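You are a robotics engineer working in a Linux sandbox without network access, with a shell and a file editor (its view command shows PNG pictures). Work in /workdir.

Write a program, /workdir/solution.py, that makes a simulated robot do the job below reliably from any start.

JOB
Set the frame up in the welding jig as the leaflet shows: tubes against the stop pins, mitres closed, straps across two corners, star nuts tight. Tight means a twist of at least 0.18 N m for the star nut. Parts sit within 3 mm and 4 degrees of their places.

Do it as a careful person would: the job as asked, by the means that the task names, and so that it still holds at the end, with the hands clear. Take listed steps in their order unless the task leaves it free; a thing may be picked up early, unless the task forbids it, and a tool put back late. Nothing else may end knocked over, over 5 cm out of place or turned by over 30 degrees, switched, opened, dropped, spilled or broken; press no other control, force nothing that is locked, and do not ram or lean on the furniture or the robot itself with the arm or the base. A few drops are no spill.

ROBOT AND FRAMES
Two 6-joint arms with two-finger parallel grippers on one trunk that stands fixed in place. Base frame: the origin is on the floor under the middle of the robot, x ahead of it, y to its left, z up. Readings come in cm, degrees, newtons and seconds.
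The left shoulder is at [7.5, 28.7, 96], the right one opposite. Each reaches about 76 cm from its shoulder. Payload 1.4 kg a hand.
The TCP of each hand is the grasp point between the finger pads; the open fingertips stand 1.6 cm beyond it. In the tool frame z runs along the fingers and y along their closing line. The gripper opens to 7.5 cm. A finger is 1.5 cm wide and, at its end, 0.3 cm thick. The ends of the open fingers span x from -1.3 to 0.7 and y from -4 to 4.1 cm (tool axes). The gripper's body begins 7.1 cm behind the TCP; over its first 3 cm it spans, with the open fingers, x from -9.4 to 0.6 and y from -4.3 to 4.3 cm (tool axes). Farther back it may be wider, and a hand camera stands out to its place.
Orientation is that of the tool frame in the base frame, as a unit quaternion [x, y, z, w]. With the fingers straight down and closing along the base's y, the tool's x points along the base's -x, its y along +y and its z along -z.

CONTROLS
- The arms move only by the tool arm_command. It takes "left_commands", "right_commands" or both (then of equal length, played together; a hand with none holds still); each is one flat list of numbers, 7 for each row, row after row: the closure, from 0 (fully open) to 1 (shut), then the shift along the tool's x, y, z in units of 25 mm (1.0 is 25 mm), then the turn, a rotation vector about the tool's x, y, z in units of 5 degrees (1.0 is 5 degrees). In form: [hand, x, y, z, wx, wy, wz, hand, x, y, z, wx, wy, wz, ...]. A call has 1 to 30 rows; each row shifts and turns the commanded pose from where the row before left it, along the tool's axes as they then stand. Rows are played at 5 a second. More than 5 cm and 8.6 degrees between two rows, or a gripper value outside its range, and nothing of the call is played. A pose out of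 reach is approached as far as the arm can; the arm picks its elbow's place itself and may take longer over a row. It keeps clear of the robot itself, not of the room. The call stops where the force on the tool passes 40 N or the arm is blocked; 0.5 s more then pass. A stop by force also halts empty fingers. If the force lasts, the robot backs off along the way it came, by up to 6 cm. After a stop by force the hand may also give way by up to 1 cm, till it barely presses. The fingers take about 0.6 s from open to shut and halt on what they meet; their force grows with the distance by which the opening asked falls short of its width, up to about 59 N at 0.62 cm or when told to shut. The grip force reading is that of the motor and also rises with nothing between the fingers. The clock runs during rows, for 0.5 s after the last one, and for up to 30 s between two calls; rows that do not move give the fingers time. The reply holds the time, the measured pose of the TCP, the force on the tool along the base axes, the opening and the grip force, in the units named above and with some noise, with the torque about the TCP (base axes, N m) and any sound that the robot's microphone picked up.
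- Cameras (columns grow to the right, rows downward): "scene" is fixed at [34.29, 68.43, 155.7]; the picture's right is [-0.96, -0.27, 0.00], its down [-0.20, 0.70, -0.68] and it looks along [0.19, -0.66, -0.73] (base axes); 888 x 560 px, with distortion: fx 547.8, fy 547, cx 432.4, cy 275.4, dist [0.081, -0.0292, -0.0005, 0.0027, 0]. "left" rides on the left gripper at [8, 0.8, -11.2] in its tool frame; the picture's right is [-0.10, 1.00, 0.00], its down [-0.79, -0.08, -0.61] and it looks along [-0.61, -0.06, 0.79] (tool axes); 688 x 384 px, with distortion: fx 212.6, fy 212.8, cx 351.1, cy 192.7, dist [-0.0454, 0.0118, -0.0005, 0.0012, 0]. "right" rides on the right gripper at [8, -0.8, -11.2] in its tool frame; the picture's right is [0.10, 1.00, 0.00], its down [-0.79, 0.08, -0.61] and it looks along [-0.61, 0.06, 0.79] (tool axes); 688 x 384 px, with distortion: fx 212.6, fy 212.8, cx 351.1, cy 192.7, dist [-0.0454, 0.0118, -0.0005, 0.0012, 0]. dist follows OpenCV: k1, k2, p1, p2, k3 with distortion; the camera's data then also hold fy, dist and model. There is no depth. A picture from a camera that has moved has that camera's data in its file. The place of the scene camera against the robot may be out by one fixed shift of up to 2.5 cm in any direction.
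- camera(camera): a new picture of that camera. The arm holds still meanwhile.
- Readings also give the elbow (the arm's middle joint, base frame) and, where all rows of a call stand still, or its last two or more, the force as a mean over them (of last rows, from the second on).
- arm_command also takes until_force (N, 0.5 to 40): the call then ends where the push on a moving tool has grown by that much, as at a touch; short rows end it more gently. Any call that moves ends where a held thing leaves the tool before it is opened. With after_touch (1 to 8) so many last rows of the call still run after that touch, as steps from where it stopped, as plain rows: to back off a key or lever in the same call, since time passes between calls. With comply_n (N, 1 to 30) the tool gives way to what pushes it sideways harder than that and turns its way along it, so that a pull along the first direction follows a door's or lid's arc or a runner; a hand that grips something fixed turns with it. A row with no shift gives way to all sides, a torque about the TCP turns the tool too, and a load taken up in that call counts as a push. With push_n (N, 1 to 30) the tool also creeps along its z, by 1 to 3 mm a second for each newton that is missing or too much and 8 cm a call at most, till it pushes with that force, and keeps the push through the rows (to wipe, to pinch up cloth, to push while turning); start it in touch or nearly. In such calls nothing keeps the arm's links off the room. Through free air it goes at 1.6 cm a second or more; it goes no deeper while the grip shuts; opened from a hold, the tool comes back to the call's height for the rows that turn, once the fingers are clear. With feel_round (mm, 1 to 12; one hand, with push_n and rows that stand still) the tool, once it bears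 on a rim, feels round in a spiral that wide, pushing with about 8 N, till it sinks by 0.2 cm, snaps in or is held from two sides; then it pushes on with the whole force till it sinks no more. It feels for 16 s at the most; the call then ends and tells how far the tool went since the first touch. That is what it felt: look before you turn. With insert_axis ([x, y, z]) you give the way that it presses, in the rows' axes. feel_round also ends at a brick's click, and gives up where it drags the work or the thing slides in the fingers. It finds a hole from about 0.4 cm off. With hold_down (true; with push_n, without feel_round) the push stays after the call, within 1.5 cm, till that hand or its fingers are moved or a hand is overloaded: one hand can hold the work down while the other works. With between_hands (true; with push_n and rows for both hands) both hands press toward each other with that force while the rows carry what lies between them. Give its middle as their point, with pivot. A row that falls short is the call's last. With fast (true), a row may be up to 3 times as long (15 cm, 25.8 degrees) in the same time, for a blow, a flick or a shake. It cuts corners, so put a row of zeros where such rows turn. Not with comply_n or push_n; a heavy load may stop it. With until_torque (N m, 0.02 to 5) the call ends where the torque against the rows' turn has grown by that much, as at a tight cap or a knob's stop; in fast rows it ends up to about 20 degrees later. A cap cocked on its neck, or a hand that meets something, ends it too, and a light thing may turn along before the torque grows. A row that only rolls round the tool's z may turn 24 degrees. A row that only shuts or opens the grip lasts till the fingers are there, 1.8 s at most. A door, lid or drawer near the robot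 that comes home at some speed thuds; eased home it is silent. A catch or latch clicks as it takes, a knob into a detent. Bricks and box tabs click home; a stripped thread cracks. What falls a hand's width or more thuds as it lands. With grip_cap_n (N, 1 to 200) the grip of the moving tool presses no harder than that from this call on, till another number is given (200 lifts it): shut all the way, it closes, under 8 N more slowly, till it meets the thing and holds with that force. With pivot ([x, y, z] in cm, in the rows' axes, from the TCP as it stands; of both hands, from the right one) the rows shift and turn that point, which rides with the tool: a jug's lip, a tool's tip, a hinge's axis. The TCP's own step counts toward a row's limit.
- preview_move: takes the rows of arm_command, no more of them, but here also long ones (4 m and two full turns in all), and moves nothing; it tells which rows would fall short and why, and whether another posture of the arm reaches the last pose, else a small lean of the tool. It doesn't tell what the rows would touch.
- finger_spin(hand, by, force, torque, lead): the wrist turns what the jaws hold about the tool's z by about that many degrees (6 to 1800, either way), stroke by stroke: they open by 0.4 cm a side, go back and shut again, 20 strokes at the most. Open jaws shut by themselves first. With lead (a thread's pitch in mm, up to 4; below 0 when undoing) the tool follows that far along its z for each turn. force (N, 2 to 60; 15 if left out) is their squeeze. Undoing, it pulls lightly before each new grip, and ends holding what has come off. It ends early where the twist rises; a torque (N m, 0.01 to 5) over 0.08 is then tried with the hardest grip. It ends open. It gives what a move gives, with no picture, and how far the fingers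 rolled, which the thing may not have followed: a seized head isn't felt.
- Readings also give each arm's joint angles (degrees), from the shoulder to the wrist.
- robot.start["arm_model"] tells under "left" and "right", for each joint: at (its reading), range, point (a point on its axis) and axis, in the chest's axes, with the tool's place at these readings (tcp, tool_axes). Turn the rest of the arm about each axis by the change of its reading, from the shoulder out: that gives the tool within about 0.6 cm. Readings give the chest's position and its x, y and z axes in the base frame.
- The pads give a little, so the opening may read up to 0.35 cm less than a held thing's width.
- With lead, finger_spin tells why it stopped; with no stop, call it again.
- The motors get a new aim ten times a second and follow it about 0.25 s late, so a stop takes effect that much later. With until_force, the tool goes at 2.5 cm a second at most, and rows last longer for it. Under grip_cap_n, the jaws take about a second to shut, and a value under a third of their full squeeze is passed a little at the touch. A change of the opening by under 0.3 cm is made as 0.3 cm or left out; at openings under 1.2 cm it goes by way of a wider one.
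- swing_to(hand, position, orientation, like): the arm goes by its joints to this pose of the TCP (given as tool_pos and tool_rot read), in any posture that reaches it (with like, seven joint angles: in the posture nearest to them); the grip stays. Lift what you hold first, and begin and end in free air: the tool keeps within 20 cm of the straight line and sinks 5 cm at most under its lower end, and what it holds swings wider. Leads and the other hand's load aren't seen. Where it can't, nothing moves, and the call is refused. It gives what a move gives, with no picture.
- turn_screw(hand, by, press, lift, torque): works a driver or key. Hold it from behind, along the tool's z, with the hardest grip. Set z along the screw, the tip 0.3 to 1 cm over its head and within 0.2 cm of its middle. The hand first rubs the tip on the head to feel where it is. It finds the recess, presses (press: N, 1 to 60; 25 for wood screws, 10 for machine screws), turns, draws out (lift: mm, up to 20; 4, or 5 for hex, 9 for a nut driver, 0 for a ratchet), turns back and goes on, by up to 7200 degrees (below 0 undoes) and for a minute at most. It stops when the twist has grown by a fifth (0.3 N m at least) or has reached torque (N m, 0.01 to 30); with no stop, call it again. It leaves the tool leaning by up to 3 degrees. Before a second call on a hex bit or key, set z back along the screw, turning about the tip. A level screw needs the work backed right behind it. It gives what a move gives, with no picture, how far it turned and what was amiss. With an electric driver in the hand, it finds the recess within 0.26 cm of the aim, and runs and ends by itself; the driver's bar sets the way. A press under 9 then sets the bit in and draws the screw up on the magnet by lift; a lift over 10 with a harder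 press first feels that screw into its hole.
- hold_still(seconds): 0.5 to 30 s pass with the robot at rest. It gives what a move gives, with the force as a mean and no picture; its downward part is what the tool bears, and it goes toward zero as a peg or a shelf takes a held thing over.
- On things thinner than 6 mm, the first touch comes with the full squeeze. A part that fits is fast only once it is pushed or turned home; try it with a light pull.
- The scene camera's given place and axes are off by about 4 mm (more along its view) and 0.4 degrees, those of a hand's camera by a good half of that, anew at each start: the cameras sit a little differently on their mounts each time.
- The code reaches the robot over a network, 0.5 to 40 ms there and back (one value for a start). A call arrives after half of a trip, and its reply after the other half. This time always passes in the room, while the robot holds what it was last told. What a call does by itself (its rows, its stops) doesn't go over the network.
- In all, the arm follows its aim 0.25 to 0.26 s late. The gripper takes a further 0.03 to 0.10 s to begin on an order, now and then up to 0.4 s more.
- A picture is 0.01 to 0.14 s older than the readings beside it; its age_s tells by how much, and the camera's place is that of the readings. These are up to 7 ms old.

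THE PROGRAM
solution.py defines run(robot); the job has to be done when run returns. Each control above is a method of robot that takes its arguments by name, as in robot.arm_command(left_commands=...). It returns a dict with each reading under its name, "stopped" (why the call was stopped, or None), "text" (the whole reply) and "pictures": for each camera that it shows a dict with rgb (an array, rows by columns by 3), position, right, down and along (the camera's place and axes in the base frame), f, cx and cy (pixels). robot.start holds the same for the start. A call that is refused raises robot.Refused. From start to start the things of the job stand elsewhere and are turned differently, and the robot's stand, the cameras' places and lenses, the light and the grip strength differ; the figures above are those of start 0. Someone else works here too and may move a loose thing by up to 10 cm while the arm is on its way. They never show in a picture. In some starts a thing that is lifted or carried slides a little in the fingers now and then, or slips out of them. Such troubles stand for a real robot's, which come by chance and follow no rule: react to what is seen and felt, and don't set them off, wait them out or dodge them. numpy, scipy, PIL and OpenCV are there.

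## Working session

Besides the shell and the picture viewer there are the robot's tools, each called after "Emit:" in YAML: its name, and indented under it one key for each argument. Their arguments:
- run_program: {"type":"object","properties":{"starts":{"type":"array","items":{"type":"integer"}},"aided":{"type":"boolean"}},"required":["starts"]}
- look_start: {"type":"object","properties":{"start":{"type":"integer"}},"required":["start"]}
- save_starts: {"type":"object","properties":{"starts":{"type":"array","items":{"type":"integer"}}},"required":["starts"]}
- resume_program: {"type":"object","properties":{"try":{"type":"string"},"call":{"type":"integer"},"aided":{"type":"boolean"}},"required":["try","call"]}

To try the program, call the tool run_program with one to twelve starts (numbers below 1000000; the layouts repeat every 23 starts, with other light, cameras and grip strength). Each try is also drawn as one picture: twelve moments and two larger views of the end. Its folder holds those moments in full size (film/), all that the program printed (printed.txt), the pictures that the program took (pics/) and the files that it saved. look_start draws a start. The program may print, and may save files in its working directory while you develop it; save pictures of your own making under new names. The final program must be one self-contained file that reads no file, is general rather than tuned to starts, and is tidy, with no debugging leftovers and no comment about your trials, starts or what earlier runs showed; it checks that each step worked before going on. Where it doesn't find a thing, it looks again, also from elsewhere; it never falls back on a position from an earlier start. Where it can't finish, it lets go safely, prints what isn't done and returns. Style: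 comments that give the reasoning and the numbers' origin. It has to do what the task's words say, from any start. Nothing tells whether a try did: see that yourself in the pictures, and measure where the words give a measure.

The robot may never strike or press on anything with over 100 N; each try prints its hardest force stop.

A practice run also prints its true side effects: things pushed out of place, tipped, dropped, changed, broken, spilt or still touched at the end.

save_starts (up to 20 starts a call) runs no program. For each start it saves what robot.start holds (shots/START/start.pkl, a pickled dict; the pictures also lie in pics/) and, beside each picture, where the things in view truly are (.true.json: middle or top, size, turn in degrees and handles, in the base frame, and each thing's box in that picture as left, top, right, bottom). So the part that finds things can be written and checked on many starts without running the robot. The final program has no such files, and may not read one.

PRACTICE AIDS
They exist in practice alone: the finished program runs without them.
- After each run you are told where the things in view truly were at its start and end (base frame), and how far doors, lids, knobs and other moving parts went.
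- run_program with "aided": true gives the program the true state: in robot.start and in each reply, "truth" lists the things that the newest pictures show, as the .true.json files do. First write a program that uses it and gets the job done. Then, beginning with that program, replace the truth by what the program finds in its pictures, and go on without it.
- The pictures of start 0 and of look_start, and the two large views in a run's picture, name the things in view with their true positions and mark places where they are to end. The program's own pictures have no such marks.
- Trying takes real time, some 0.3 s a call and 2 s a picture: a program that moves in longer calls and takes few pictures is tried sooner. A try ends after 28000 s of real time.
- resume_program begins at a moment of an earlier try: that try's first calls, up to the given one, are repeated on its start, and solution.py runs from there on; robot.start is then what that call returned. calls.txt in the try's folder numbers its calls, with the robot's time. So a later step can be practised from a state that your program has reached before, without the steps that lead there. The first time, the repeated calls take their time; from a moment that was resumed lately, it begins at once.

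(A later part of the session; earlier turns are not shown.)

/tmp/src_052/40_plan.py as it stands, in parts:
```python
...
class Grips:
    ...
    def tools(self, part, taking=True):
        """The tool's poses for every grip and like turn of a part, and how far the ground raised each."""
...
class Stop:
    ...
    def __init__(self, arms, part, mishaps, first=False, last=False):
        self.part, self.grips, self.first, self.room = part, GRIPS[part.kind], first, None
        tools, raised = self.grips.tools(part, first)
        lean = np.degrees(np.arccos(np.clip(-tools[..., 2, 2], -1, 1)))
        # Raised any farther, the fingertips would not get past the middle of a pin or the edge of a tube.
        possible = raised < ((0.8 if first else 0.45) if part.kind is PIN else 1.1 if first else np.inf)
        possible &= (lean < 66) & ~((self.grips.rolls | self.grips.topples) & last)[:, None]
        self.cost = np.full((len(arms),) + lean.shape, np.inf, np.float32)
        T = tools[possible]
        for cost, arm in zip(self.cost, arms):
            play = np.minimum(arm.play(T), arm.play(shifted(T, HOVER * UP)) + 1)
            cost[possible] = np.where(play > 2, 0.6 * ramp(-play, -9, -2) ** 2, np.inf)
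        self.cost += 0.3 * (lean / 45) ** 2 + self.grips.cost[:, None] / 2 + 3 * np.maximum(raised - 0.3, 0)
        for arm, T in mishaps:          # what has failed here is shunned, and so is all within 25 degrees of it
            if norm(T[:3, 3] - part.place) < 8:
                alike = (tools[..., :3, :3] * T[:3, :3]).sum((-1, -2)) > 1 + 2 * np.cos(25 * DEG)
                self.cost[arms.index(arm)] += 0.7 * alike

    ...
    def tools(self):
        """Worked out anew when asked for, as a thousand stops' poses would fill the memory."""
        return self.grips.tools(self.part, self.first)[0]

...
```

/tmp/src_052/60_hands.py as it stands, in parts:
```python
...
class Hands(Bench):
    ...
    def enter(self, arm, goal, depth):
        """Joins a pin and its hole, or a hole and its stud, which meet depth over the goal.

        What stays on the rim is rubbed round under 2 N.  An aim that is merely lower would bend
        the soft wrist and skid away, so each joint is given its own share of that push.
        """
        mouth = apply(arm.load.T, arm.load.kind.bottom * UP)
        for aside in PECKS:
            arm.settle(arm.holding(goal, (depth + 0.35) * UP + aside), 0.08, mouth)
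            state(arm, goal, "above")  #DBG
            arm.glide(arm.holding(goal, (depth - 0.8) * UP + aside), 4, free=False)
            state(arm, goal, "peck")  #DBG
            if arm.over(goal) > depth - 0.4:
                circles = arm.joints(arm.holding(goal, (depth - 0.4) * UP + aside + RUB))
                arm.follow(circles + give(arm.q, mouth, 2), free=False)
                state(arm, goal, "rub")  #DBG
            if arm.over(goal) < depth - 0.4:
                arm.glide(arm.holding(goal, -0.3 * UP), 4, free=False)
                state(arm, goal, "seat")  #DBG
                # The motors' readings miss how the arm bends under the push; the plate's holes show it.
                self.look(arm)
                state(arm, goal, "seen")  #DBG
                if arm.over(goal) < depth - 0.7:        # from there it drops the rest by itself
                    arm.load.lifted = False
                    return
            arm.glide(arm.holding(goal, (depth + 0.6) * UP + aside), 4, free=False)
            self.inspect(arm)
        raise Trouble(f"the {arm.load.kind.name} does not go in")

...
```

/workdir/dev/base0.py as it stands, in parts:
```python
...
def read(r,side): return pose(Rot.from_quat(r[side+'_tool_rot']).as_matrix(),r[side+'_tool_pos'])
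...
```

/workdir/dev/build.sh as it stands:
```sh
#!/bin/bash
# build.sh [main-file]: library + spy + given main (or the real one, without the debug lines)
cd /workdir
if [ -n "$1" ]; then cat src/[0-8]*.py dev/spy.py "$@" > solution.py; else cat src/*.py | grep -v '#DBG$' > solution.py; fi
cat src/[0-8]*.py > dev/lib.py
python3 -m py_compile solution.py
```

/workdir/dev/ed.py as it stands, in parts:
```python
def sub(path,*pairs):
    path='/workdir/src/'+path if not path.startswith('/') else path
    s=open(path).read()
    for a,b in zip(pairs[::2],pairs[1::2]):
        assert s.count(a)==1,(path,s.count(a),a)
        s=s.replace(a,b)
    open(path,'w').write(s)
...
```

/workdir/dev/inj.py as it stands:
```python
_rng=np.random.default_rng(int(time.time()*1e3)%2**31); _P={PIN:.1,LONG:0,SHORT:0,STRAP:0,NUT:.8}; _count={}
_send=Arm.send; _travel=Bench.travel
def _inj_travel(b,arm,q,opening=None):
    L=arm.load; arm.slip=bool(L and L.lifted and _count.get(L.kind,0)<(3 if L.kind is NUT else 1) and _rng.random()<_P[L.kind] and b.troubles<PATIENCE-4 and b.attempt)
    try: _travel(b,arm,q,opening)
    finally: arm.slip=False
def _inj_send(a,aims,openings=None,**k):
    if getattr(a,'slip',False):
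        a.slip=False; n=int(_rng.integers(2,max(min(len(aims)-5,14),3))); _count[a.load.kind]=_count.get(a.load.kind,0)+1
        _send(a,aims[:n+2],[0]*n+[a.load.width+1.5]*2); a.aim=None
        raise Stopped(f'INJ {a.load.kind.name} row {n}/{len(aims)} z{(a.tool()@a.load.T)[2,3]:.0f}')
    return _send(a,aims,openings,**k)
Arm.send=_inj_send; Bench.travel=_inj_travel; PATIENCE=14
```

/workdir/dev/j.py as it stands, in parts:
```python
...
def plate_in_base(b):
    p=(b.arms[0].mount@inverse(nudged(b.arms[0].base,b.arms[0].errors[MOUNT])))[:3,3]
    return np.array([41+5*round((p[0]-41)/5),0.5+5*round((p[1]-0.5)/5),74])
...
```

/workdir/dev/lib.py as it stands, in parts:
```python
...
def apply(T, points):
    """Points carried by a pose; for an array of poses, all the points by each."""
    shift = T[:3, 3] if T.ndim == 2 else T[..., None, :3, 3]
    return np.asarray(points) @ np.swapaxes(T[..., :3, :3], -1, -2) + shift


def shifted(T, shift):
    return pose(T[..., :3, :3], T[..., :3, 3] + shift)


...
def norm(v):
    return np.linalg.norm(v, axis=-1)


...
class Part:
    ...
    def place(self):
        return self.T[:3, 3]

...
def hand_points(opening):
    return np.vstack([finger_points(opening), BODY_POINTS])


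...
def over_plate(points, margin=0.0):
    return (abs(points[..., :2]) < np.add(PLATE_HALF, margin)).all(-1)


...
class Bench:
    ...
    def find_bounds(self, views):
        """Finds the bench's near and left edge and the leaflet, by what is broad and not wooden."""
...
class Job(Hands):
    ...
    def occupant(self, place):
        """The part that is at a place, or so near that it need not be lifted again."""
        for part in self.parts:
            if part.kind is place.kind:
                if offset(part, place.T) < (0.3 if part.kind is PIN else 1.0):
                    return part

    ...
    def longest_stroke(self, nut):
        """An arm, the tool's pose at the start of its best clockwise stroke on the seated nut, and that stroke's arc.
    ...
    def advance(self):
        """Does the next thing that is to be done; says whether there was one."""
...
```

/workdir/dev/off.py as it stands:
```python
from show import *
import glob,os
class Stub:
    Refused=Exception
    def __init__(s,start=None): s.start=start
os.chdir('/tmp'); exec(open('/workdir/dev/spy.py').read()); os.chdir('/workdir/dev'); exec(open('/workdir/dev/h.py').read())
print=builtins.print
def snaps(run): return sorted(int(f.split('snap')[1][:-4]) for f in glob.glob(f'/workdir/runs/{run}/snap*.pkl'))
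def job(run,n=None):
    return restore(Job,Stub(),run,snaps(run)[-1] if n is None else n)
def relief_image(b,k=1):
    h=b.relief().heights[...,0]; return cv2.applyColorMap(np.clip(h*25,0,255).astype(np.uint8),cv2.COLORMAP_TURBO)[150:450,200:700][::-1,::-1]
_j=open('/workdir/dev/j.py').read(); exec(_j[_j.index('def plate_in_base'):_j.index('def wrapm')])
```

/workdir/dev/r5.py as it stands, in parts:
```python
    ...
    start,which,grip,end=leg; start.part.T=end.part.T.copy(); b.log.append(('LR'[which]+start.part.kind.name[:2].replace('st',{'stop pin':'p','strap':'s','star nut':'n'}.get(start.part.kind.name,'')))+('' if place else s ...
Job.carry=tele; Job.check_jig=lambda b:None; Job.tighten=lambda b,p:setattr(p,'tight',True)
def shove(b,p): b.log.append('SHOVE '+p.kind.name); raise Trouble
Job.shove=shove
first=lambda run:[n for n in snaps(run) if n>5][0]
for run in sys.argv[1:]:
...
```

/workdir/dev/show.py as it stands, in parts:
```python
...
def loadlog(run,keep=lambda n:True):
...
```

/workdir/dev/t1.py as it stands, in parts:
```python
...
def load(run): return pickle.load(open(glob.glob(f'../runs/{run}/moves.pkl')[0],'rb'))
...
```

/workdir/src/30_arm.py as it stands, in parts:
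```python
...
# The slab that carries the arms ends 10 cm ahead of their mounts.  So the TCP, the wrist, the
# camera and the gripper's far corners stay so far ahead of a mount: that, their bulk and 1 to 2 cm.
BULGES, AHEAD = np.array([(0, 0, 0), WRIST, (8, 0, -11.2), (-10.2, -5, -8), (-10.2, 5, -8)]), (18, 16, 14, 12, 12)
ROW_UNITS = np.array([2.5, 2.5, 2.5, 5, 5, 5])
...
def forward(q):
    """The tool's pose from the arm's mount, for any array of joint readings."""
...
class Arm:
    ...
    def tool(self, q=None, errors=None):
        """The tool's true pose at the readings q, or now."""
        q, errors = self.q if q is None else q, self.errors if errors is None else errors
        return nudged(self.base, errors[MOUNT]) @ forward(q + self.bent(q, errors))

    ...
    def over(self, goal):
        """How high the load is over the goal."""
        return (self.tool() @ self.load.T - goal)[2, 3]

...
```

```bash
cd /workdir/dev && cat > z4.py <<'E'
from off import *
for run,lo,hi in (('054_start167',140,156),('054_start171',302,310)):
    b=job(run,lo); arm=b.arms[0]
    for m in pickle.load(open(f'/workdir/runs/{run}/moves.pkl','rb')):
        if lo<m['n']<=hi and m['side']=='left':
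            T=arm.tool(m['q']); P=apply(T,hand_points(3.2)); 
            print(m['n'],'q',m['q'].round(0),'miss',(m['q']-m['path'][-1]).round(1),'F',m['F'],'tcp',T[:3,3].round(1),'lowest',P[P[:,2].argmin()].round(1),'bulges',(apply(forward(m['q']),BULGES)[:,0]-AHEAD).round(0))
    print([(p.kind.name,p.place.round(0).tolist()) for p in b.parts if norm(p.place-T[:3,3])<22], plate_in_base(b), b.arms[1].q.round())
E
python3 z4.py; ls ../runs/054_start167/film ../runs/054_start167/pics | head -20
```

```text
142 q [ -68.   54.   69.   64.  -45. -100.] miss [-0.1 -2.7 -1.7 -0.6 -0.1 -0.4] F [0.5, 1.0, 0.1] tcp [-15.1 -30.7   8. ] lowest [-15.2 -28.7   6.3] bulges [ 7.  2. -0. 17. 12.]
144 q [ -68.   54.   69.   64.  -45. -100.] miss [-0.1 -2.8 -0.2 -1.7 -0.1  0.6] F [1.2, 0.5, 1.1] tcp [-15.2 -30.3   7.4] lowest [-15.4 -28.4   5.8] bulges [ 7.  2. -1. 17. 12.]
145 q [ -68.   56.   69.   64.  -46. -101.] miss [ 0.1 -0.8  0.2 -1.1 -0.3 -0.4] F [-0.7, 1.9, 0.8] tcp [-15.3 -29.4   5.8] lowest [-15.5 -27.3   4.2] bulges [ 7.  2. -1. 17. 12.]
146 q [ -68.   56.   69.   64.  -46. -101.] miss [ 0.1 -0.8  0.2 -1.  -0.3 -0.4] F [-0.9, 1.3, 1.0] tcp [-15.3 -29.4   5.8] lowest [-15.5 -27.3   4.2] bulges [ 7.  2. -1. 17. 12.]
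147 q [ -68.   56.   69.   64.  -46. -101.] miss [ 0.1 -0.8  0.2 -1.  -0.3 -0.5] F [-0.3, 1.1, 1.0] tcp [-15.3 -29.4   5.8] lowest [-15.5 -27.3   4.2] bulges [ 7.  2. -1. 17. 12.]
148 q [ -68.   56.   69.   64.  -46. -101.] miss [ 0.1 -0.8  0.2 -1.  -0.3 -0.5] F [0.5, 0.8, 0.6] tcp [-15.3 -29.4   5.8] lowest [-15.5 -27.3   4.2] bulges [ 7.  2. -1. 17. 12.]
149 q [ -68.   56.   69.   64.  -46. -101.] miss [ 0.1 -0.8  0.2 -1.  -0.3 -0.5] F [0.1, 0.7, 0.1] tcp [-15.3 -29.4   5.8] lowest [-15.5 -27.3   4.2] bulges [ 7.  2. -1. 17. 12.]
150 q [ -68.   56.   69.   64.  -46. -101.] miss [ 0.1 -0.7  0.2 -1.  -0.4 -0.5] F [0.4, 0.6, 0.4] tcp [-15.3 -29.4   5.7] lowest [-15.5 -27.3   4.2] bulges [ 7.  2. -1. 17. 12.]
151 q [ -68.   56.   69.   64.  -46. -101.] miss [ 0.1 -0.7  0.2 -1.  -0.4 -0.5] F [-1.0, 0.9, 0.8] tcp [-15.3 -29.4   5.7] lowest [-15.5 -27.3   4.2] bulges [ 7.  2. -1. 17. 12.]
152 q [ -68.   56.   69.   64.  -46. -101.] miss [ 0.2 -4.6 -0.8  3.8 -0.4 -0.4] F [0.4, 1.5, 0.3] tcp [-15.3 -29.4   5.7] lowest [-15.5 -27.3   4.2] bulges [ 7.  2. -1. 17. 12.]
153 q [ -68.   56.   69.   64.  -46. -101.] miss [ 0.2 -4.6 -0.9  3.8 -0.4 -0.4] F [-0.3, 1.4, 0.2] tcp [-15.3 -29.4   5.7] lowest [-15.5 -27.3   4.2] bulges [ 7.  2. -1. 17. 12.]
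154 q [ -68.   56.   69.   64.  -46. -101.] miss [ 0.2 -4.6 -0.9  3.8 -0.4 -0.4] F [-0.9, 0.4, 0.1] tcp [-15.3 -29.4   5.7] lowest [-15.5 -27.3   4.2] bulges [ 7.  2. -1. 17. 12.]
155 q [ -68.   56.   69.   64.  -46. -101.] miss [ 0.2 -4.6 -0.9  3.9 -0.4 -0.4] F [-0.6, 0.7, 0.6] tcp [-15.4 -29.3   5.7] lowest [-15.5 -27.3   4.2] bulges [ 7.  2. -1. 17. 12.]
156 q [ -68.   56.   69.   66.  -46. -101.] miss [ 0.  -0.1 -0.6  1.8 -0.1 -0.7] F [1.0, 0.5, -0.4] tcp [-15.4 -29.1   6.2] lowest [-15.6 -27.1   4.6] bulges [ 7.  2. -1. 17. 12.]
[('strap', [2.0, -24.0, 0.0]), ('strap', [-8.0, -29.0, 0.0]), ('star nut', [-5.0, -37.0, 1.0]), ('star nut', [-13.0, -39.0, 1.0]), ('stop pin', [-15.0, -29.0, 1.0])] [46.  20.5 74. ] [-65.  10.  85.  75.   0.  -0.]
304 q [20. 60. 84. 77. 55. 43.] miss [ 0.2  0.2 -0.5  0.6 -0.1 -0. ] F [0.0, 0.5, -0.7] tcp [-8.3 17.7  6.1] lowest [-8.  17.   3.7] bulges [13. 21. 10. 30. 30.]
306 q [20. 64. 82. 77. 56. 43.] miss [ 0.2 -1.7 -0.1  3.5  1.3 -0.4] F [1.3, 2.2, 4.9] tcp [-8.3 17.6  4.4] lowest [-8.  16.9  2. ] bulges [13. 21. 10. 30. 30.]
307 q [20. 64. 82. 77. 56. 43.] miss [ 0.2 -1.4 -0.1  3.3  1.5 -0.6] F [0.3, 2.3, 5.8] tcp [-8.3 17.6  4.3] lowest [-8.  16.8  1.9] bulges [13. 21. 10. 30. 30.]
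308 q [20. 65. 82. 77. 56. 43.] miss [ 0.3 -0.9 -0.4  3.4  1.6 -1. ] F [2.0, 4.7, 9.2] tcp [-8.3 17.6  4.2] lowest [ 2.6 24.2  1.8] bulges [13. 21. 10. 30. 30.]
309 q [20. 65. 82. 77. 56. 43.] miss [ 0.4 -0.8 -0.3  3.3  1.8 -0.8] F [0.7, 4.3, 9.7] tcp [-8.3 17.6  4.1] lowest [ 2.6 24.2  1.7] bulges [13. 21. 10. 30. 30.]
310 q [20. 65. 82. 77. 56. 43.] miss [-0.   0.1 -0.1  0.4  0.1  0.3] F [-1.3, 2.0, 9.2] tcp [-8.3 17.5  4.2] lowest [ 2.6 24.2  1.8] bulges [13. 21. 10. 30. 30.]
[('stop pin', [-7.0, 8.0, 4.0]), ('stop pin', [3.0, 13.0, 4.0]), ('stop pin', [-2.0, 12.0, 4.0]), ('short tube', [-0.0, 10.0, 4.0]), ('long tube', [-5.0, -0.0, 4.0]), ('short tube', [-8.0, 17.0, 1.0])] [46.  10.5 74. ] [-65.  10.  85.  75.   0.  -0.]
../runs/054_start167/film:
00_0s.png
01_34s.png
02_80s.png
03_134s.png
04_198s.png
05_254s.png
06_356s.png
07_441s.png
08_614s.png
09_772s.png
10_1015s.png
11_1123s.png

../runs/054_start167/pics:
000_left.json
000_left.png
000_right.json
000_right.png
000_scene.json
```

```bash
cd /workdir/dev && python3 - <<'E'
from ed import *
sub('60_hands.py','''                if arm.over(goal) < depth - 0.7:        # from there it drops the rest by itself''','''                if arm.over(goal) < depth - 0.5:        # from there it drops the rest by itself''')
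sub('30_arm.py','(18, 16, 14, 12, 12)','(18, 16, 15.5, 12, 12)','that, their bulk and 1 to 2 cm.','that, their bulk and 2 cm or so.')
sub('40_plan.py','''        possible &= (lean < 66) &''','''        if first:                       # no finger gets under a thing
            possible &= abs(tools[..., 2, 1]) < 0.6
        possible &= (lean < 66) &''')
E
cd .. && dev/build.sh dev/h.py dev/j.py && cd dev && export OMP_NUM_THREADS=1 && (timeout 550 python3 r5.py 038_start46 048_start116 038_start48 040_start72 038_start50 054_start166 054_start167 054_start168 054_start169 054_start170 054_start171 054_start172 > /tmp/r5a.txt 2>&1 &) ; timeout 550 python3 r5.py 054_start173 050_start128 050_start129 050_start130 050_start131 052_start132 052_start133 052_start134 052_start135 040_start67 048_start114 048_start121 048_start122 > /tmp/r5b.txt 2>&1; sleep 20; cat /tmp/r5a.txt /tmp/r5b.txt
```

```text
46 0 [-20.6  60.2] 15 Lsh[-15,38] Llo[-15,-4] Rs[-15,-4] 9
116 1 [-20.2  60. ] 14 Rp[-15,-10] Llo[-15,-4] 11
48 2 [-20.4  60.2] 16 Rp[-8,-12] Rp[-15,-34] Llo[-15,-16] Rs[-15,-22] 14
72 3 [-20.6  60.4] 13 Rs[-15,-16] 7
50 4 [-20.6  60.2] 15 Rp[-8,-12] Rp[-15,-10] Rn[-15,-22] 15
166 5 [-20.4  60.2] 13 Rp[-8,-12] 8
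167 6 [-20.4  60.2] 14 Rp[-15,-28] Lp[-15,-10] 20
168 7 [-20.2  60. ] 16 Rp[-8,-12] Llo[-15,-4] Rn[-15,-28] Rn[-15,-28] 16
169 8 [-20.2  61.4] 15 Rp[-15,-10] Llo[-15,14] Lsh[-15,-4] 15
170 9 [-20.6  60.2] 16 Rp[-8,-12] Llo[-15,-22] Llo[-15,-22] Lsh[-15,-4] 14
171 10 [-20.4  60.2] 17 Rp[-8,-12] Rp[-8,-12] Llo[-15,-4] Rs[-15,-16] Rn[-15,-22] 14
172 11 [-20.2  60.2] 12  2
173 12 [-20.2  61.4] 13 Llo[-15,-4] 7
128 13 [-20.2  60.2] 13 Rp[-8,-12] 8
129 14 [-20.8  60. ] 13 Rp[-8,-12] 8
130 15 [-20.2  60.2] 14 Llo[-15,-4] Lsh[-15,-4] 6
131 16 [-20.4  60.2] 14 Rp[-8,-12] Rn[-15,-22] 9
132 17 [-20.4  60. ] 13 Rp[-8,-12] 8
133 18 [-20.2  64. ] 15 Rp[-8,-12] Llo[-15,-10] Rs[-15,-16] 12
134 19 [-20.8  60. ] 15 Rp[-8,-12] Lsh[-15,8] Rn[-15,-28] 13
135 20 [-20.4  60.4] 14 Rp[-8,-12] Rn[-15,-22] 10
67 21 [-20.2  60.2] 13 Rp[-8,-12] 6
114 22 [-20.4  60.2] 16 Rp[-8,-12] Rp[-8,-12] Llo[-15,14] Rs[-15,-10] 17
121 6 [-20.4  60.2] 14 Rp[-15,-28] Lp[-15,-10] 20
122 7 [-20.2  60. ] 16 Rp[-8,-12] Llo[-15,-4] Rn[-15,-28] Rn[-15,-28] 16
```

```bash
cd /workdir/dev && cat > z5.py <<'E'
src=open('r5.py').read(); exec(src[:src.index('first=lambda')].replace("Job.tighten=lambda b,p:setattr(p,'tight',True)","Job.tighten=lambda b,p:(b.log.append('%.0f'%b.longest_stroke(b.occupant(p))[2]+'deg'),setattr(p,'tight',True))"))
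first=lambda run:[n for n in snaps(run) if n>5][0]
RUNS='038_start46 048_start116 038_start48 040_start72 038_start50 054_start166 054_start167 054_start168 054_start169 054_start170 054_start171 054_start172 054_start173 050_start128 050_start129 050_start130 050_start131 052_start132 052_start133 052_start134 052_start135 040_start67 048_start114'.split()
plates=[plate_in_base(job(r,first(r))) for r in RUNS]
rng=np.random.default_rng(int(sys.argv[1]))
if sys.argv[1]=='0': print([tuple(p[:2].tolist()) for p in plates])
for k in rng.permutation(23)[:int(sys.argv[2])]:
    run=RUNS[k]; b=job(run,first(run)); o=plates[k]; new=plates[rng.integers(23)]
    b.area=np.array([(-24.0, -58.0), (32.0, 64.0)]); b.find_bounds(loadlog(run,lambda n:n<=first(run)))
    for a in b.arms: a.base=shifted(a.base,o-new)
    b.log=[]; b.surveyed=True; t=time.time()
    try:
        while b.advance(): pass
    except Trouble as e: b.log.append('TROUBLE '+str(e)+str([(p.kind.name[:6],(p.place+new)[:2].round().tolist()) for p in b.parts if p.kind.name in b.log[-1] and not over_plate(p.place)]))
    print(k,o[:2],'->',new[:2],len(b.log),' '.join(x for x in b.log if x[0] not in 'LR' or '!' in x),round(time.time()-t),flush=True)
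E
export OMP_NUM_THREADS=1; (timeout 560 python3 z5.py 1 23 > /tmp/r5a.txt 2>&1 &); timeout 560 python3 z5.py 0 23 > /tmp/r5b.txt 2>&1; sleep 15; cat /tmp/r5b.txt /tmp/r5a.txt | cut -c1-420
```

```text
[(51.0, 0.5), (51.0, 5.5), (46.0, 15.5), (46.0, 10.5), (46.0, 10.5), (46.0, 10.5), (46.0, 20.5), (51.0, 20.5), (51.0, 5.5), (46.0, 20.5), (46.0, 10.5), (41.0, 25.5), (46.0, 10.5), (46.0, 15.5), (46.0, 20.5), (41.0, 25.5), (46.0, 10.5), (46.0, 20.5), (46.0, 10.5), (46.0, 15.5), (46.0, 10.5), (46.0, 10.5), (51.0, 10.5)]
18 [46.  10.5] -> [46.  20.5] 16 168deg 168deg 10
4 [46.  10.5] -> [46.  20.5] 16 168deg 168deg 15
20 [46.  10.5] -> [51.   0.5] 15 168deg 144deg 6
10 [46.  10.5] -> [51.   0.5] 17 168deg 150deg 10
11 [41.  25.5] -> [46.  15.5] 18 168deg 168deg 14
2 [46.  15.5] -> [51.   0.5] 17 168deg 138deg 14
21 [46.  10.5] -> [41.  25.5] 14 168deg 168deg 4
6 [46.  20.5] -> [46.  10.5] 17 168deg 168deg 21
19 [46.  15.5] -> [46.  20.5] 17 168deg 168deg 14
3 [46.  10.5] -> [46.  10.5] 15 168deg 168deg 8
22 [51.  10.5] -> [46.  20.5] 18 168deg 168deg 17
8 [51.   5.5] -> [46.  20.5] 17 168deg 168deg 12
0 [51.   0.5] -> [51.   5.5] 19 168deg 132deg 15
12 [46.  10.5] -> [46.  10.5] 15 168deg 168deg 7
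16 [46.  10.5] -> [51.  10.5] 5 SHOVE stop pin TROUBLE [('stop p', [78.0, -19.0])] 6
13 [46.  15.5] -> [46.  10.5] 16 168deg 168deg 11
7 [51.  20.5] -> [51.  10.5] 19 168deg 120deg 14
5 [46.  10.5] -> [51.   5.5] 15 168deg 132deg 7
17 [46.  20.5] -> [41.  25.5] 14 168deg 168deg 4
14 [46.  20.5] -> [46.  10.5] 17 168deg 168deg 10
9 [46.  20.5] -> [46.  20.5] 18 168deg 168deg 15
1 [51.   5.5] -> [46.  15.5] 16 168deg 168deg 13
15 [41.  25.5] -> [41.  25.5] 16 168deg 168deg 6
1 [51.   5.5] -> [46.  10.5] 16 168deg 168deg 12
12 [46.  10.5] -> [46.  15.5] 16 168deg 168deg 9
21 [46.  10.5] -> [46.  20.5] 15 168deg 168deg 10
16 [46.  10.5] -> [46.  15.5] 16 168deg 168deg 10
7 [51.  20.5] -> [46.  10.5] 18 168deg 156deg 11
20 [46.  10.5] -> [51.  10.5] 17 168deg 132deg 12
22 [51.  10.5] -> [46.  10.5] 17 168deg 168deg 14
15 [41.  25.5] -> [51.   5.5] 16 168deg 132deg 9
17 [46.  20.5] -> [46.  20.5] 15 168deg 168deg 9
2 [46.  15.5] -> [46.  10.5] 18 168deg 168deg 14
11 [41.  25.5] -> [46.  10.5] 17 168deg 168deg 11
10 [46.  10.5] -> [41.  25.5] 17 168deg 168deg 11
3 [46.  10.5] -> [46.  20.5] 15 168deg 168deg 12
4 [46.  10.5] -> [51.   0.5] 17 168deg 150deg 12
5 [46.  10.5] -> [46.  20.5] 15 168deg 168deg 9
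8 [51.   5.5] -> [51.   5.5] 17 168deg 132deg 15
0 [51.   0.5] -> [46.  20.5] 15 168deg 168deg 8
9 [46.  20.5] -> [41.  25.5] 17 168deg 168deg 9
14 [46.  20.5] -> [41.  25.5] 15 168deg 168deg 7
18 [46.  10.5] -> [46.  15.5] 16 168deg 168deg 10
13 [46.  15.5] -> [51.  10.5] 16 168deg 132deg 11
6 [46.  20.5] -> [46.  20.5] 16 168deg 168deg 21
19 [46.  15.5] -> [51.  10.5] 19 168deg 144deg 17
```

```bash
cd /workdir/dev && sed -e 's/^for k in rng.*/for k,new in [(11,(x,y,74)) for x,y in eval(sys.argv[2])]:/' -e 's/; new=plates\[rng.integers(23)\]/; new=np.array(new)/' z5.py > z6.py; export OMP_NUM_THREADS=1; (timeout 560 python3 z6.py 1 "[(51,25.5),(51,15.5),(51,-4.5),(41,10.5),(41,0.5),(41,30.5)]" > /tmp/r5a.txt 2>&1 &); timeout 560 python3 z6.py 2 "[(46,-4.5),(46,30.5),(46,0.5),(36,25.5),(56,15.5),(56,0.5),(46,-14.5)]" > /tmp/r5b.txt 2>&1; sleep 15; cat /tmp/r5b.txt /tmp/r5a.txt | cut -c1-220
```

```text
11 [41.  25.5] -> [46.  -4.5] 14 168deg 168deg 6
11 [41.  25.5] -> [46.  30.5] 16 168deg 168deg 7
11 [41.  25.5] -> [46.   0.5] 14 168deg 168deg 6
11 [41.  25.5] -> [36.  25.5] 16 168deg 168deg 11
11 [41.  25.5] -> [56.  15.5] 5 SHOVE stop pin TROUBLE [('stop p', [74.0, -1.0]), ('stop p', [78.0, -10.0])] 12
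11 [41.  25.5] -> [56.   0.5] 4 SHOVE stop pin TROUBLE [('stop p', [74.0, -16.0]), ('stop p', [78.0, -25.0])] 8
11 [41.  25.5] -> [ 46.  -14.5] 14 168deg 168deg 6
11 [41.  25.5] -> [51.  25.5] 6 SHOVE stop pin TROUBLE [('stop p', [73.0, 0.0])] 9
11 [41.  25.5] -> [51.  15.5] 6 SHOVE stop pin TROUBLE [('stop p', [73.0, -10.0])] 12
11 [41.  25.5] -> [51.  -4.5] 14 168deg 150deg 7
11 [41.  25.5] -> [41.  10.5] 17 168deg 168deg 10
11 [41.  25.5] -> [41.   0.5] 14 168deg 168deg 6
11 [41.  25.5] -> [41.  30.5] 14 168deg 168deg 3
```

```bash
cd /workdir && sed -i 's/_P={[^}]*}/_P={PIN:.25,LONG:.4,SHORT:.4,STRAP:.5,NUT:0}/; s/(3 if L.kind is NUT else 1)/(2 if L.kind is PIN else 1)/' dev/inj.py && dev/build.sh dev/h.py dev/j.py dev/inj.py
```

```text
(no output)
```

Emit:
run_program:
  starts: [174,175,176,177,182,183,185]
  aided: true

```text
start 174: the program ran to its end; ended at 1542 s after 720 calls; force stops 0; side effects: none; picture: runs/055_start174/film.png
truly, at the start (base frame, cm): red stop pin middle [48.7, -7.0, 75.2], turned 106.0 degrees; red stop pin middle [57.6, -11.2, 76.7], turned -74.0 degrees; red stop pin middle [59.0, -16.1, 76.7], turned -74.0 degrees; red stop pin middle [66.8, -28.0, 76.2], turned -1.0 degrees; long mitred tube middle [63.0, 37.1, 75.0], turned 132.0 degrees; long mitred tube middle [50.8, 42.2, 75.0], turned -90.0 degrees; short mitred tube middle [43.4, 47.4, 75.0], turned -92.0 degrees; short mitred tube middle [38.4, 37.5, 75.0], turned 8.0 degrees; corner strap middle [32.3, -6.5, 74.5], turned 131.0 degrees; corner strap middle [42.3, -4.7, 74.5], turned -77.0 degrees; star nut middle [31.4, -21.7, 75.0], turned -110.0 degrees; star nut middle [42.3, -15.4, 75.0], turned -28.0 degrees
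truly, at the end (base frame, cm): red stop pin middle [38.5, 23.0, 76.8], turned 35.0 degrees; red stop pin middle [48.5, 28.0, 76.8], turned 52.0 degrees; red stop pin middle [43.5, 28.0, 76.8], turned -116.0 degrees; red stop pin middle [38.5, 8.0, 76.8], turned 20.0 degrees; long mitred tube middle [51.2, 15.6, 77.6], turned 90.0 degrees; long mitred tube middle [40.8, 15.5, 77.6], turned -90.0 degrees; short mitred tube middle [45.9, 5.3, 77.6], turned 180.0 degrees; short mitred tube middle [46.0, 25.7, 77.6], turned -180.0 degrees; corner strap middle [43.5, 22.9, 79.1], turned -135.0 degrees; corner strap middle [48.6, 8.0, 79.1], turned 45.0 degrees; star nut middle [48.5, 8.0, 80.6], turned -72.0 degrees; star nut middle [43.5, 23.0, 80.6], turned -57.0 degrees
! INJ stop pin row 3/54 z11
! INJ stop pin row 10/43 z9
! the right arm was stopped in row 4 (right hand): the held thing left the tool; the commanded pose is now the
! the right arm was stopped in row 6 (right hand): the held thing left the tool; the commanded pose is now the
! the left arm was stopped in row 6 (left hand): the held thing left the tool; the commanded pose is now the m
! the left arm was stopped in row 6 (left hand): the held thing left the tool; the commanded pose is now the m
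! INJ short tube row 10/24 z9
TOPPLE [419 830s cpu76]
! the star nut is not where it should be
END [720 1542s cpu92] troubles 8 undone 0 [] 407 MB

start 175: the program ran to its end; ended at 1241 s after 611 calls; force stops 0; side effects: none; picture: runs/055_start175/film.png
truly, at the start (base frame, cm): red stop pin middle [60.6, 1.0, 76.2], turned 146.0 degrees; red stop pin middle [62.7, -5.8, 76.2], turned 168.0 degrees; red stop pin middle [67.6, -4.4, 76.2], turned 150.0 degrees; red stop pin middle [56.2, -25.9, 76.2], turned -32.0 degrees; long mitred tube middle [55.6, 45.8, 75.0], turned -82.0 degrees; long mitred tube middle [49.4, 50.3, 75.0], turned -90.0 degrees; short mitred tube middle [35.3, 59.7, 75.0], turned -22.0 degrees; short mitred tube middle [38.9, 46.7, 75.0], turned -93.0 degrees; corner strap middle [37.2, -1.2, 74.5], turned -63.0 degrees; corner strap middle [45.8, -0.5, 74.5], turned -98.0 degrees; star nut middle [46.4, -22.8, 75.0], turned 108.0 degrees; star nut middle [42.3, -11.5, 75.0], turned -67.0 degrees; large gear wheel middle [47.5, -72.2, 74.8], turned -90.0 degrees; stop pin holder middle [53.5, -8.1, 75.2], turned -90.0 degrees
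truly, at the end (base frame, cm): red stop pin middle [48.5, 33.0, 76.8], turned 174.0 degrees; red stop pin middle [43.5, 33.0, 76.8], turned -162.0 degrees; red stop pin middle [38.5, 28.0, 76.8], turned 18.0 degrees; red stop pin middle [38.5, 13.0, 76.8], turned 16.0 degrees; long mitred tube middle [51.3, 20.6, 77.6], turned 90.0 degrees; long mitred tube middle [40.8, 20.5, 77.6], turned 90.0 degrees; short mitred tube middle [46.0, 10.4, 77.6], turned 0.0 degrees; short mitred tube middle [46.1, 30.8, 77.6], turned -180.0 degrees; corner strap middle [43.5, 28.0, 79.1], turned 45.0 degrees; corner strap middle [48.5, 13.0, 79.1], turned -135.0 degrees; star nut middle [48.5, 13.0, 80.6], turned 144.0 degrees; star nut middle [43.5, 28.0, 80.6], turned -162.0 degrees; large gear wheel middle [47.5, -72.2, 74.8], turned -90.0 degrees; stop pin holder middle [53.5, -8.1, 75.2], turned -90.0 degrees
! INJ stop pin row 2/17 z8
! INJ long tube row 7/19 z11
! INJ strap row 7/27 z8
END [611 1241s cpu54] troubles 3 undone 0 [] 406 MB

start 176: the program ran to its end; ended at 1894 s after 749 calls; force stops 0; side effects: none; picture: runs/055_start176/film.png
truly, at the start (base frame, cm): red stop pin middle [59.5, 13.5, 76.2], turned -176.0 degrees; red stop pin middle [48.3, -3.3, 76.7], turned -92.0 degrees; red stop pin middle [48.1, -8.5, 76.7], turned -92.0 degrees; red stop pin middle [59.5, 0.7, 76.2], turned 59.0 degrees; long mitred tube middle [61.1, 53.7, 75.0], turned -62.0 degrees; long mitred tube middle [47.2, 59.1, 75.0], turned -94.0 degrees; short mitred tube middle [33.6, 64.5, 75.0], turned -95.0 degrees; short mitred tube middle [31.3, 47.6, 75.0], turned -121.0 degrees; corner strap middle [29.9, 7.2, 74.5], turned 54.0 degrees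; corner strap middle [39.8, -2.2, 74.5], turned -100.0 degrees; star nut middle [30.1, -9.9, 75.0], turned 83.0 degrees; star nut middle [39.4, -13.0, 75.0], turned -34.0 degrees; large gear wheel middle [42.5, -67.2, 74.8], turned -90.0 degrees; stop pin holder middle [48.2, -5.9, 75.2], turned -92.0 degrees; long gear shaft middle [51.5, -67.8, 78.3], turned -90.0 degrees
truly, at the end (base frame, cm): red stop pin middle [33.5, 33.0, 76.8], turned -160.0 degrees; red stop pin middle [43.5, 38.0, 76.8], turned -167.0 degrees; red stop pin middle [33.5, 18.0, 76.8], turned -62.0 degrees; red stop pin middle [38.5, 38.0, 76.8], turned 89.0 degrees; long mitred tube middle [46.3, 25.5, 77.6], turned 90.0 degrees; long mitred tube middle [35.8, 25.5, 77.6], turned -90.0 degrees; short mitred tube middle [21.8, 18.7, 75.0], turned -69.0 degrees; short mitred tube middle [41.0, 35.8, 77.6], turned -180.0 degrees; corner strap middle [29.9, 7.2, 74.5], turned 54.0 degrees; corner strap middle [39.8, -2.2, 74.5], turned -100.0 degrees; star nut middle [30.1, -9.9, 75.0], turned 83.0 degrees; star nut middle [39.4, -13.0, 75.0], turned -34.0 degrees; large gear wheel middle [42.5, -67.2, 74.8], turned -90.0 degrees; stop pin holder middle [48.2, -5.9, 75.2], turned -92.0 degrees; long gear shaft middle [51.5, -67.8, 78.3], turned -90.0 degrees
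! INJ stop pin row 6/32 z7
! INJ long tube row 7/23 z9
! INJ short tube row 4/24 z8
SHOVE [319 582s cpu49] short tube [-19.  -7.   1.] [-0.  0.  1.]
! no finger gets at the short tube
SHOVE [337 634s cpu68] short tube [-19.  -7.   1.] [-0.  0.  1.]
! no finger gets at the short tube
SHOVE [352 684s cpu86] short tube [-19.  -7.   1.] [-0.  1. -0.]
! no finger gets at the short tube
SHOVE [424 916s cpu132] short tube [-19.  -7.   1.] [-0.  0.  1.]
! no finger gets at the short tube
SHOVE [488 1106s cpu169] short tube [-19.  -7.   1.] [-0.  0.  1.]
! no finger gets at the short tube
SHOVE [497 1132s cpu174] short tube [  3. -16.   2.] [-0.1 -0.8 -0.6]
SHOVE [586 1398s cpu220] short tube [-19.  -7.   1.] [0. 0. 1.]
! no finger gets at the short tube
SHOVE [617 1493s cpu244] short tube [-19.  28.   1.] [0. 1. 0.]
! no finger gets at the short tube
SHOVE [634 1546s cpu258] short tube [-19.  -7.   1.] [-0.  0.  1.]
! no finger gets at the short tube
SHOVE [644 1574s cpu266] short tube [-19.  -7.   1.] [-0.  0.  1.]
! no finger gets at the short tube
SHOVE [711 1776s cpu309] short tube [-19.  -7.   1.] [-0.  0.  1.]
! no finger gets at the short tube
SHOVE [742 1869s cpu332] short tube [-19.  -7.   1.] [0. 0. 1.]
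! no finger gets at the short tube
END [749 1894s cpu333] troubles 15 undone 5 ['right tube', 'left strap'] 696 MB

start 177: the program ran to its end; ended at 1260 s after 624 calls; force stops 0; side effects: none; picture: runs/055_start177/film.png
truly, at the start (base frame, cm): red stop pin middle [54.7, -5.8, 76.2], turned -58.0 degrees; red stop pin middle [59.3, -14.4, 76.2], turned 40.0 degrees; red stop pin middle [72.6, -18.9, 76.2], turned 110.0 degrees; red stop pin middle [48.6, -31.0, 76.2], turned -145.0 degrees; long mitred tube middle [61.3, 38.1, 75.0], turned 126.0 degrees; long mitred tube middle [49.4, 37.9, 75.0], turned -94.0 degrees; short mitred tube middle [39.3, 53.5, 75.0], turned 122.0 degrees; short mitred tube middle [35.6, 33.8, 75.0], turned 31.0 degrees; corner strap middle [31.5, -6.2, 74.5], turned -111.0 degrees; corner strap middle [43.5, -10.5, 74.5], turned -59.0 degrees; star nut middle [33.9, -27.1, 75.0], turned 63.0 degrees; star nut middle [41.1, -26.1, 75.0], turned -111.0 degrees; stop pin holder middle [53.5, -18.1, 75.2], turned -90.0 degrees
truly, at the end (base frame, cm): red stop pin middle [38.5, 18.0, 76.8], turned -133.0 degrees; red stop pin middle [43.5, 23.0, 76.8], turned 171.0 degrees; red stop pin middle [48.5, 23.0, 76.8], turned -62.0 degrees; red stop pin middle [38.5, 3.0, 76.8], turned -145.0 degrees; long mitred tube middle [51.2, 10.6, 77.6], turned 90.0 degrees; long mitred tube middle [40.9, 10.6, 77.6], turned -90.0 degrees; short mitred tube middle [46.0, 20.8, 77.6], turned -180.0 degrees; short mitred tube middle [46.0, 0.2, 77.6], turned 0.0 degrees; corner strap middle [43.5, 18.0, 79.1], turned 45.0 degrees; corner strap middle [48.5, 3.0, 79.1], turned -135.0 degrees; star nut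 middle [43.5, 18.0, 80.6], turned 176.0 degrees; star nut middle [48.5, 3.0, 80.6], turned 36.0 degrees; stop pin holder middle [53.5, -18.1, 75.2], turned -90.0 degrees
! INJ stop pin row 11/22 z12
! INJ stop pin row 2/23 z8
SHOVE [174 334s cpu32] stop pin [25.  6.  1.] [-1.   0.   0.1]
END [624 1260s cpu52] troubles 3 undone 0 [] 408 MB

start 182: the program ran to its end; ended at 1263 s after 603 calls; force stops 0; side effects: none; picture: runs/055_start182/film.png
truly, at the start (base frame, cm): red stop pin middle [65.9, -4.6, 76.2], turned -141.0 degrees; red stop pin middle [63.4, -14.5, 76.2], turned 114.0 degrees; red stop pin middle [47.5, -24.6, 76.2], turned 62.0 degrees; red stop pin middle [62.7, -33.9, 76.2], turned -168.0 degrees; long mitred tube middle [62.9, 33.1, 75.0], turned -110.0 degrees; long mitred tube middle [53.5, 41.7, 75.0], turned -82.0 degrees; short mitred tube middle [35.2, 53.3, 75.0], turned -108.0 degrees; short mitred tube middle [42.9, 38.8, 75.0], turned 11.0 degrees; corner strap middle [32.6, -3.4, 74.5], turned -99.0 degrees; corner strap middle [40.6, -10.2, 74.5], turned -94.0 degrees; star nut middle [31.9, -16.2, 75.0], turned 54.0 degrees; star nut middle [39.6, -32.2, 75.0], turned 117.0 degrees; stop pin holder middle [53.5, -18.1, 75.2], turned -90.0 degrees
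truly, at the end (base frame, cm): red stop pin middle [43.5, 23.0, 76.8], turned -7.0 degrees; red stop pin middle [48.5, 23.0, 76.8], turned 114.0 degrees; red stop pin middle [38.5, 3.0, 76.8], turned 62.0 degrees; red stop pin middle [38.5, 18.0, 76.8], turned -93.0 degrees; long mitred tube middle [51.3, 10.5, 77.6], turned -90.0 degrees; long mitred tube middle [40.8, 10.6, 77.6], turned -90.0 degrees; short mitred tube middle [46.0, 20.8, 77.6], turned -180.0 degrees; short mitred tube middle [46.1, 0.4, 77.6], turned 0.0 degrees; corner strap middle [43.6, 18.1, 79.1], turned 46.0 degrees; corner strap middle [48.5, 3.0, 79.1], turned -135.0 degrees; star nut middle [43.5, 18.0, 80.6], turned -148.0 degrees; star nut middle [48.5, 3.0, 80.6], turned 169.0 degrees; stop pin holder middle [53.5, -18.1, 75.2], turned -90.0 degrees
! INJ stop pin row 4/24 z10
! INJ long tube row 12/38 z12
! INJ strap row 2/32 z6
END [603 1263s cpu49] troubles 3 undone 0 [] 407 MB

start 183: the program ran to its end; ended at 1368 s after 658 calls; force stops 0; side effects: none; picture: runs/055_start183/film.png
truly, at the start (base frame, cm): red stop pin middle [50.1, -9.5, 75.2], turned -46.0 degrees; red stop pin middle [58.5, -15.5, 76.7], turned -90.0 degrees; red stop pin middle [68.9, -20.0, 76.2], turned 89.0 degrees; red stop pin middle [66.1, -26.5, 76.2], turned -120.0 degrees; long mitred tube middle [71.1, 27.4, 75.0], turned 64.0 degrees; long mitred tube middle [57.3, 37.8, 75.0], turned -71.0 degrees; short mitred tube middle [41.4, 42.6, 75.0], turned -80.0 degrees; short mitred tube middle [43.2, 29.6, 75.0], turned 35.0 degrees; corner strap middle [42.1, -7.8, 74.5], turned 137.0 degrees; corner strap middle [53.1, -14.4, 74.5], turned -92.0 degrees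; star nut middle [56.2, -33.3, 75.0], turned 39.0 degrees; star nut middle [37.9, -17.8, 75.0], turned -4.0 degrees
truly, at the end (base frame, cm): red stop pin middle [53.5, 23.0, 76.8], turned 22.0 degrees; red stop pin middle [43.5, 3.0, 76.8], turned 169.0 degrees; red stop pin middle [48.5, 23.0, 76.8], turned 14.0 degrees; red stop pin middle [43.5, 18.0, 76.8], turned -89.0 degrees; long mitred tube middle [56.4, 10.5, 77.6], turned 90.0 degrees; long mitred tube middle [45.8, 10.6, 77.6], turned -90.0 degrees; short mitred tube middle [51.0, 20.8, 77.6], turned -180.0 degrees; short mitred tube middle [51.0, 0.4, 77.6], turned 0.0 degrees; corner strap middle [48.5, 18.0, 79.1], turned 45.0 degrees; corner strap middle [53.5, 3.0, 79.1], turned -135.0 degrees; star nut middle [53.5, 3.0, 80.6], turned 68.0 degrees; star nut middle [48.5, 18.0, 80.6], turned -154.0 degrees
! INJ short tube row 4/25 z5
! INJ long tube row 2/18 z9
! the left arm was stopped in row 6 (left hand): the held thing left the tool; the commanded pose is now the m
! the left arm was stopped in row 6 (left hand): the held thing left the tool; the commanded pose is now the m
END [658 1368s cpu72] troubles 4 undone 0 [] 407 MB

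start 185: the program ran to its end; ended at 1316 s after 623 calls; force stops 0; side effects: none; picture: runs/055_start185/film.png
truly, at the start (base frame, cm): red stop pin middle [55.7, -13.8, 75.2], turned -1.0 degrees; red stop pin middle [59.6, -24.7, 76.7], turned -89.0 degrees; red stop pin middle [59.7, -29.8, 76.7], turned -89.0 degrees; red stop pin middle [50.9, -40.3, 76.2], turned 140.0 degrees; long mitred tube middle [65.3, 36.1, 75.0], turned 82.0 degrees; long mitred tube middle [59.4, 36.8, 75.0], turned -94.0 degrees; short mitred tube middle [46.2, 49.3, 75.0], turned -7.0 degrees; short mitred tube middle [39.4, 25.3, 75.0], turned -178.0 degrees; corner strap middle [39.1, -12.5, 74.5], turned -115.0 degrees; corner strap middle [45.9, -20.5, 74.5], turned -85.0 degrees; star nut middle [35.2, -28.8, 75.0], turned 136.0 degrees; star nut middle [44.6, -29.7, 75.0], turned 123.0 degrees; stop pin holder middle [59.7, -27.3, 75.2], turned -89.0 degrees
truly, at the end (base frame, cm): red stop pin middle [53.5, 18.0, 76.8], turned 98.0 degrees; red stop pin middle [43.5, -2.0, 76.8], turned -120.0 degrees; red stop pin middle [43.5, 13.0, 76.8], turned -117.0 degrees; red stop pin middle [48.5, 18.0, 76.8], turned 45.0 degrees; long mitred tube middle [56.3, 5.6, 77.6], turned 90.0 degrees; long mitred tube middle [45.8, 5.6, 77.6], turned -90.0 degrees; short mitred tube middle [51.0, -4.7, 77.6], turned 0.0 degrees; short mitred tube middle [51.0, 15.8, 77.6], turned 180.0 degrees; corner strap middle [48.4, 13.0, 79.1], turned -136.0 degrees; corner strap middle [53.4, -2.0, 79.1], turned -135.0 degrees; star nut middle [53.5, -2.0, 80.6], turned 42.0 degrees; star nut middle [48.5, 13.0, 80.6], turned 157.0 degrees; stop pin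 holder middle [59.7, -27.2, 75.2], turned -88.0 degrees
! INJ stop pin row 10/20 z8
! INJ strap row 2/17 z8
END [623 1316s cpu54] troubles 2 undone 0 [] 408 MB
```

```bash
cd /workdir && grep -v "review\|MISSING" runs/055_start176/dbg.txt | cut -c1-190 | grep -B8 -A8 "INJ short" ; grep -B3 -A12 "SHOVE" runs/055_start177/dbg.txt | grep -v review | cut -c1-190; python3 - <<'E'
import cv2,glob
f=sorted(glob.glob('/workdir/runs/055_start176/film/*'))[-1]; im=cv2.imread(f); print(im.shape); cv2.imwrite('/tmp/a.png',im)
E
```

```text
   sight short tube [-0.03 -0.07  0.   -0.   -0.    0.16] 0.0 0.96 0.96 54
LEG [300 547s cpu41] L short tube p10 t0 [-14.55  -4.58   1.  ] lean10 j27 r2.2 [  0.   -10.25   3.6 ] lean10 j51 r1.0 right tube
   sight short tube [ 0.01  0.01  0.   -0.    0.   -0.  ] 0.01 0.93 0.72 54
   at grip [-0.12  0.04 -0.02 -0.03  0.19  0.36]
   gripped [-0.1  -0.   -0.01 -0.04  0.14  0.26] 1.97 51.7
   lifted [ 0.17 -0.05  0.   -0.04 -0.14 -0.  ]
   inspect [ 0.03  0.   -0.02 -0.03 -0.65 -0.16] 0.7 0.66 24 1.97
       true-belief [ 0.01 -0.06 -0.03] tilt 0 vs 1 yaw -0.4
Trouble: INJ short tube row 4/24 z8
RECOVER [309 564s cpu41]
   found short tube [-19.24  -6.8    1.  ] [0. 0. 1.] 0.95
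   picked out; missing [] [319 582s cpu47]
   FOUND short tube [-19.24  -6.8    1.  ] [-0.  0.  1.] 0.95 true-belief [ 0.04  0.   -0.  ] tilt 0 vs 0 yaw 0.3
SHOVE [319 582s cpu49] short tube [-19.  -7.   1.] [-0.  0.  1.]
Trouble: no finger gets at the short tube
RECOVER [319 582s cpu50]
   picked out; missing ['short tube'] [330 614s cpu56]
   [169] seat tip [-0.11  0.1  -0.03] rot [ 0.2   0.13 -0.07] F [-2.1  0.1 -1.5] M [ 0.02  0.   -0.01] open 2.41 
   [170] seen tip [-0.05  0.    0.01] rot [ 0.05  0.05 -0.08] F [-2.1  0.1 -1.5] M [ 0.02  0.   -0.01] open 2.41 
   sight stop pin [ 0.01 -0.04 -0.   -0.   -0.    0.  ] -0.0 0.88 0.85 51
SHOVE [174 334s cpu32] stop pin [25.  6.  1.] [-1.   0.   0.1]
   found stop pin [24.14  3.69  1.24] [-0.52  0.85  0.  ] 0.66
   picked out; missing [] [190 374s cpu35]
   FOUND stop pin [24.14  3.69  1.24] [-1. -0.  0.] 0.66 true-belief [-0.06  0.06 -0.04] tilt 90 vs 90
LEG [190 374s cpu36] L stop pin p-45 t0 [24.14  3.69  1.24] lean47 j6 r0.0 [-2.5 12.5  3.8] lean45 j25 r1.0 stop pin at (-2.5, 12.5)
   sight stop pin [-0.13 -0.05  0.    0.    0.    0.17] 0.03 0.62 0.62 59
   at grip [-0.04  0.02  0.2   0.   -0.2  -0.12]
   gripped [ 0.17  0.03 -0.53 -0.15 -0.3  -0.07] 2.38 55.9
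   lifted [ 0.11  0.09 -0.27 -0.11 -0.27  0.07]
   inspect [-0.07 -0.01  0.06 -0.02 -0.09 -0.02] 0.48 0.46 27 2.38
       true-belief [-0.04 -0.05 -0.09] tilt 93 vs 90
   inspect [-0.02 -0.   -0.01 -0.01 -0.11 -0.01] 0.5 0.4 27 2.38
(400, 640, 3)
```

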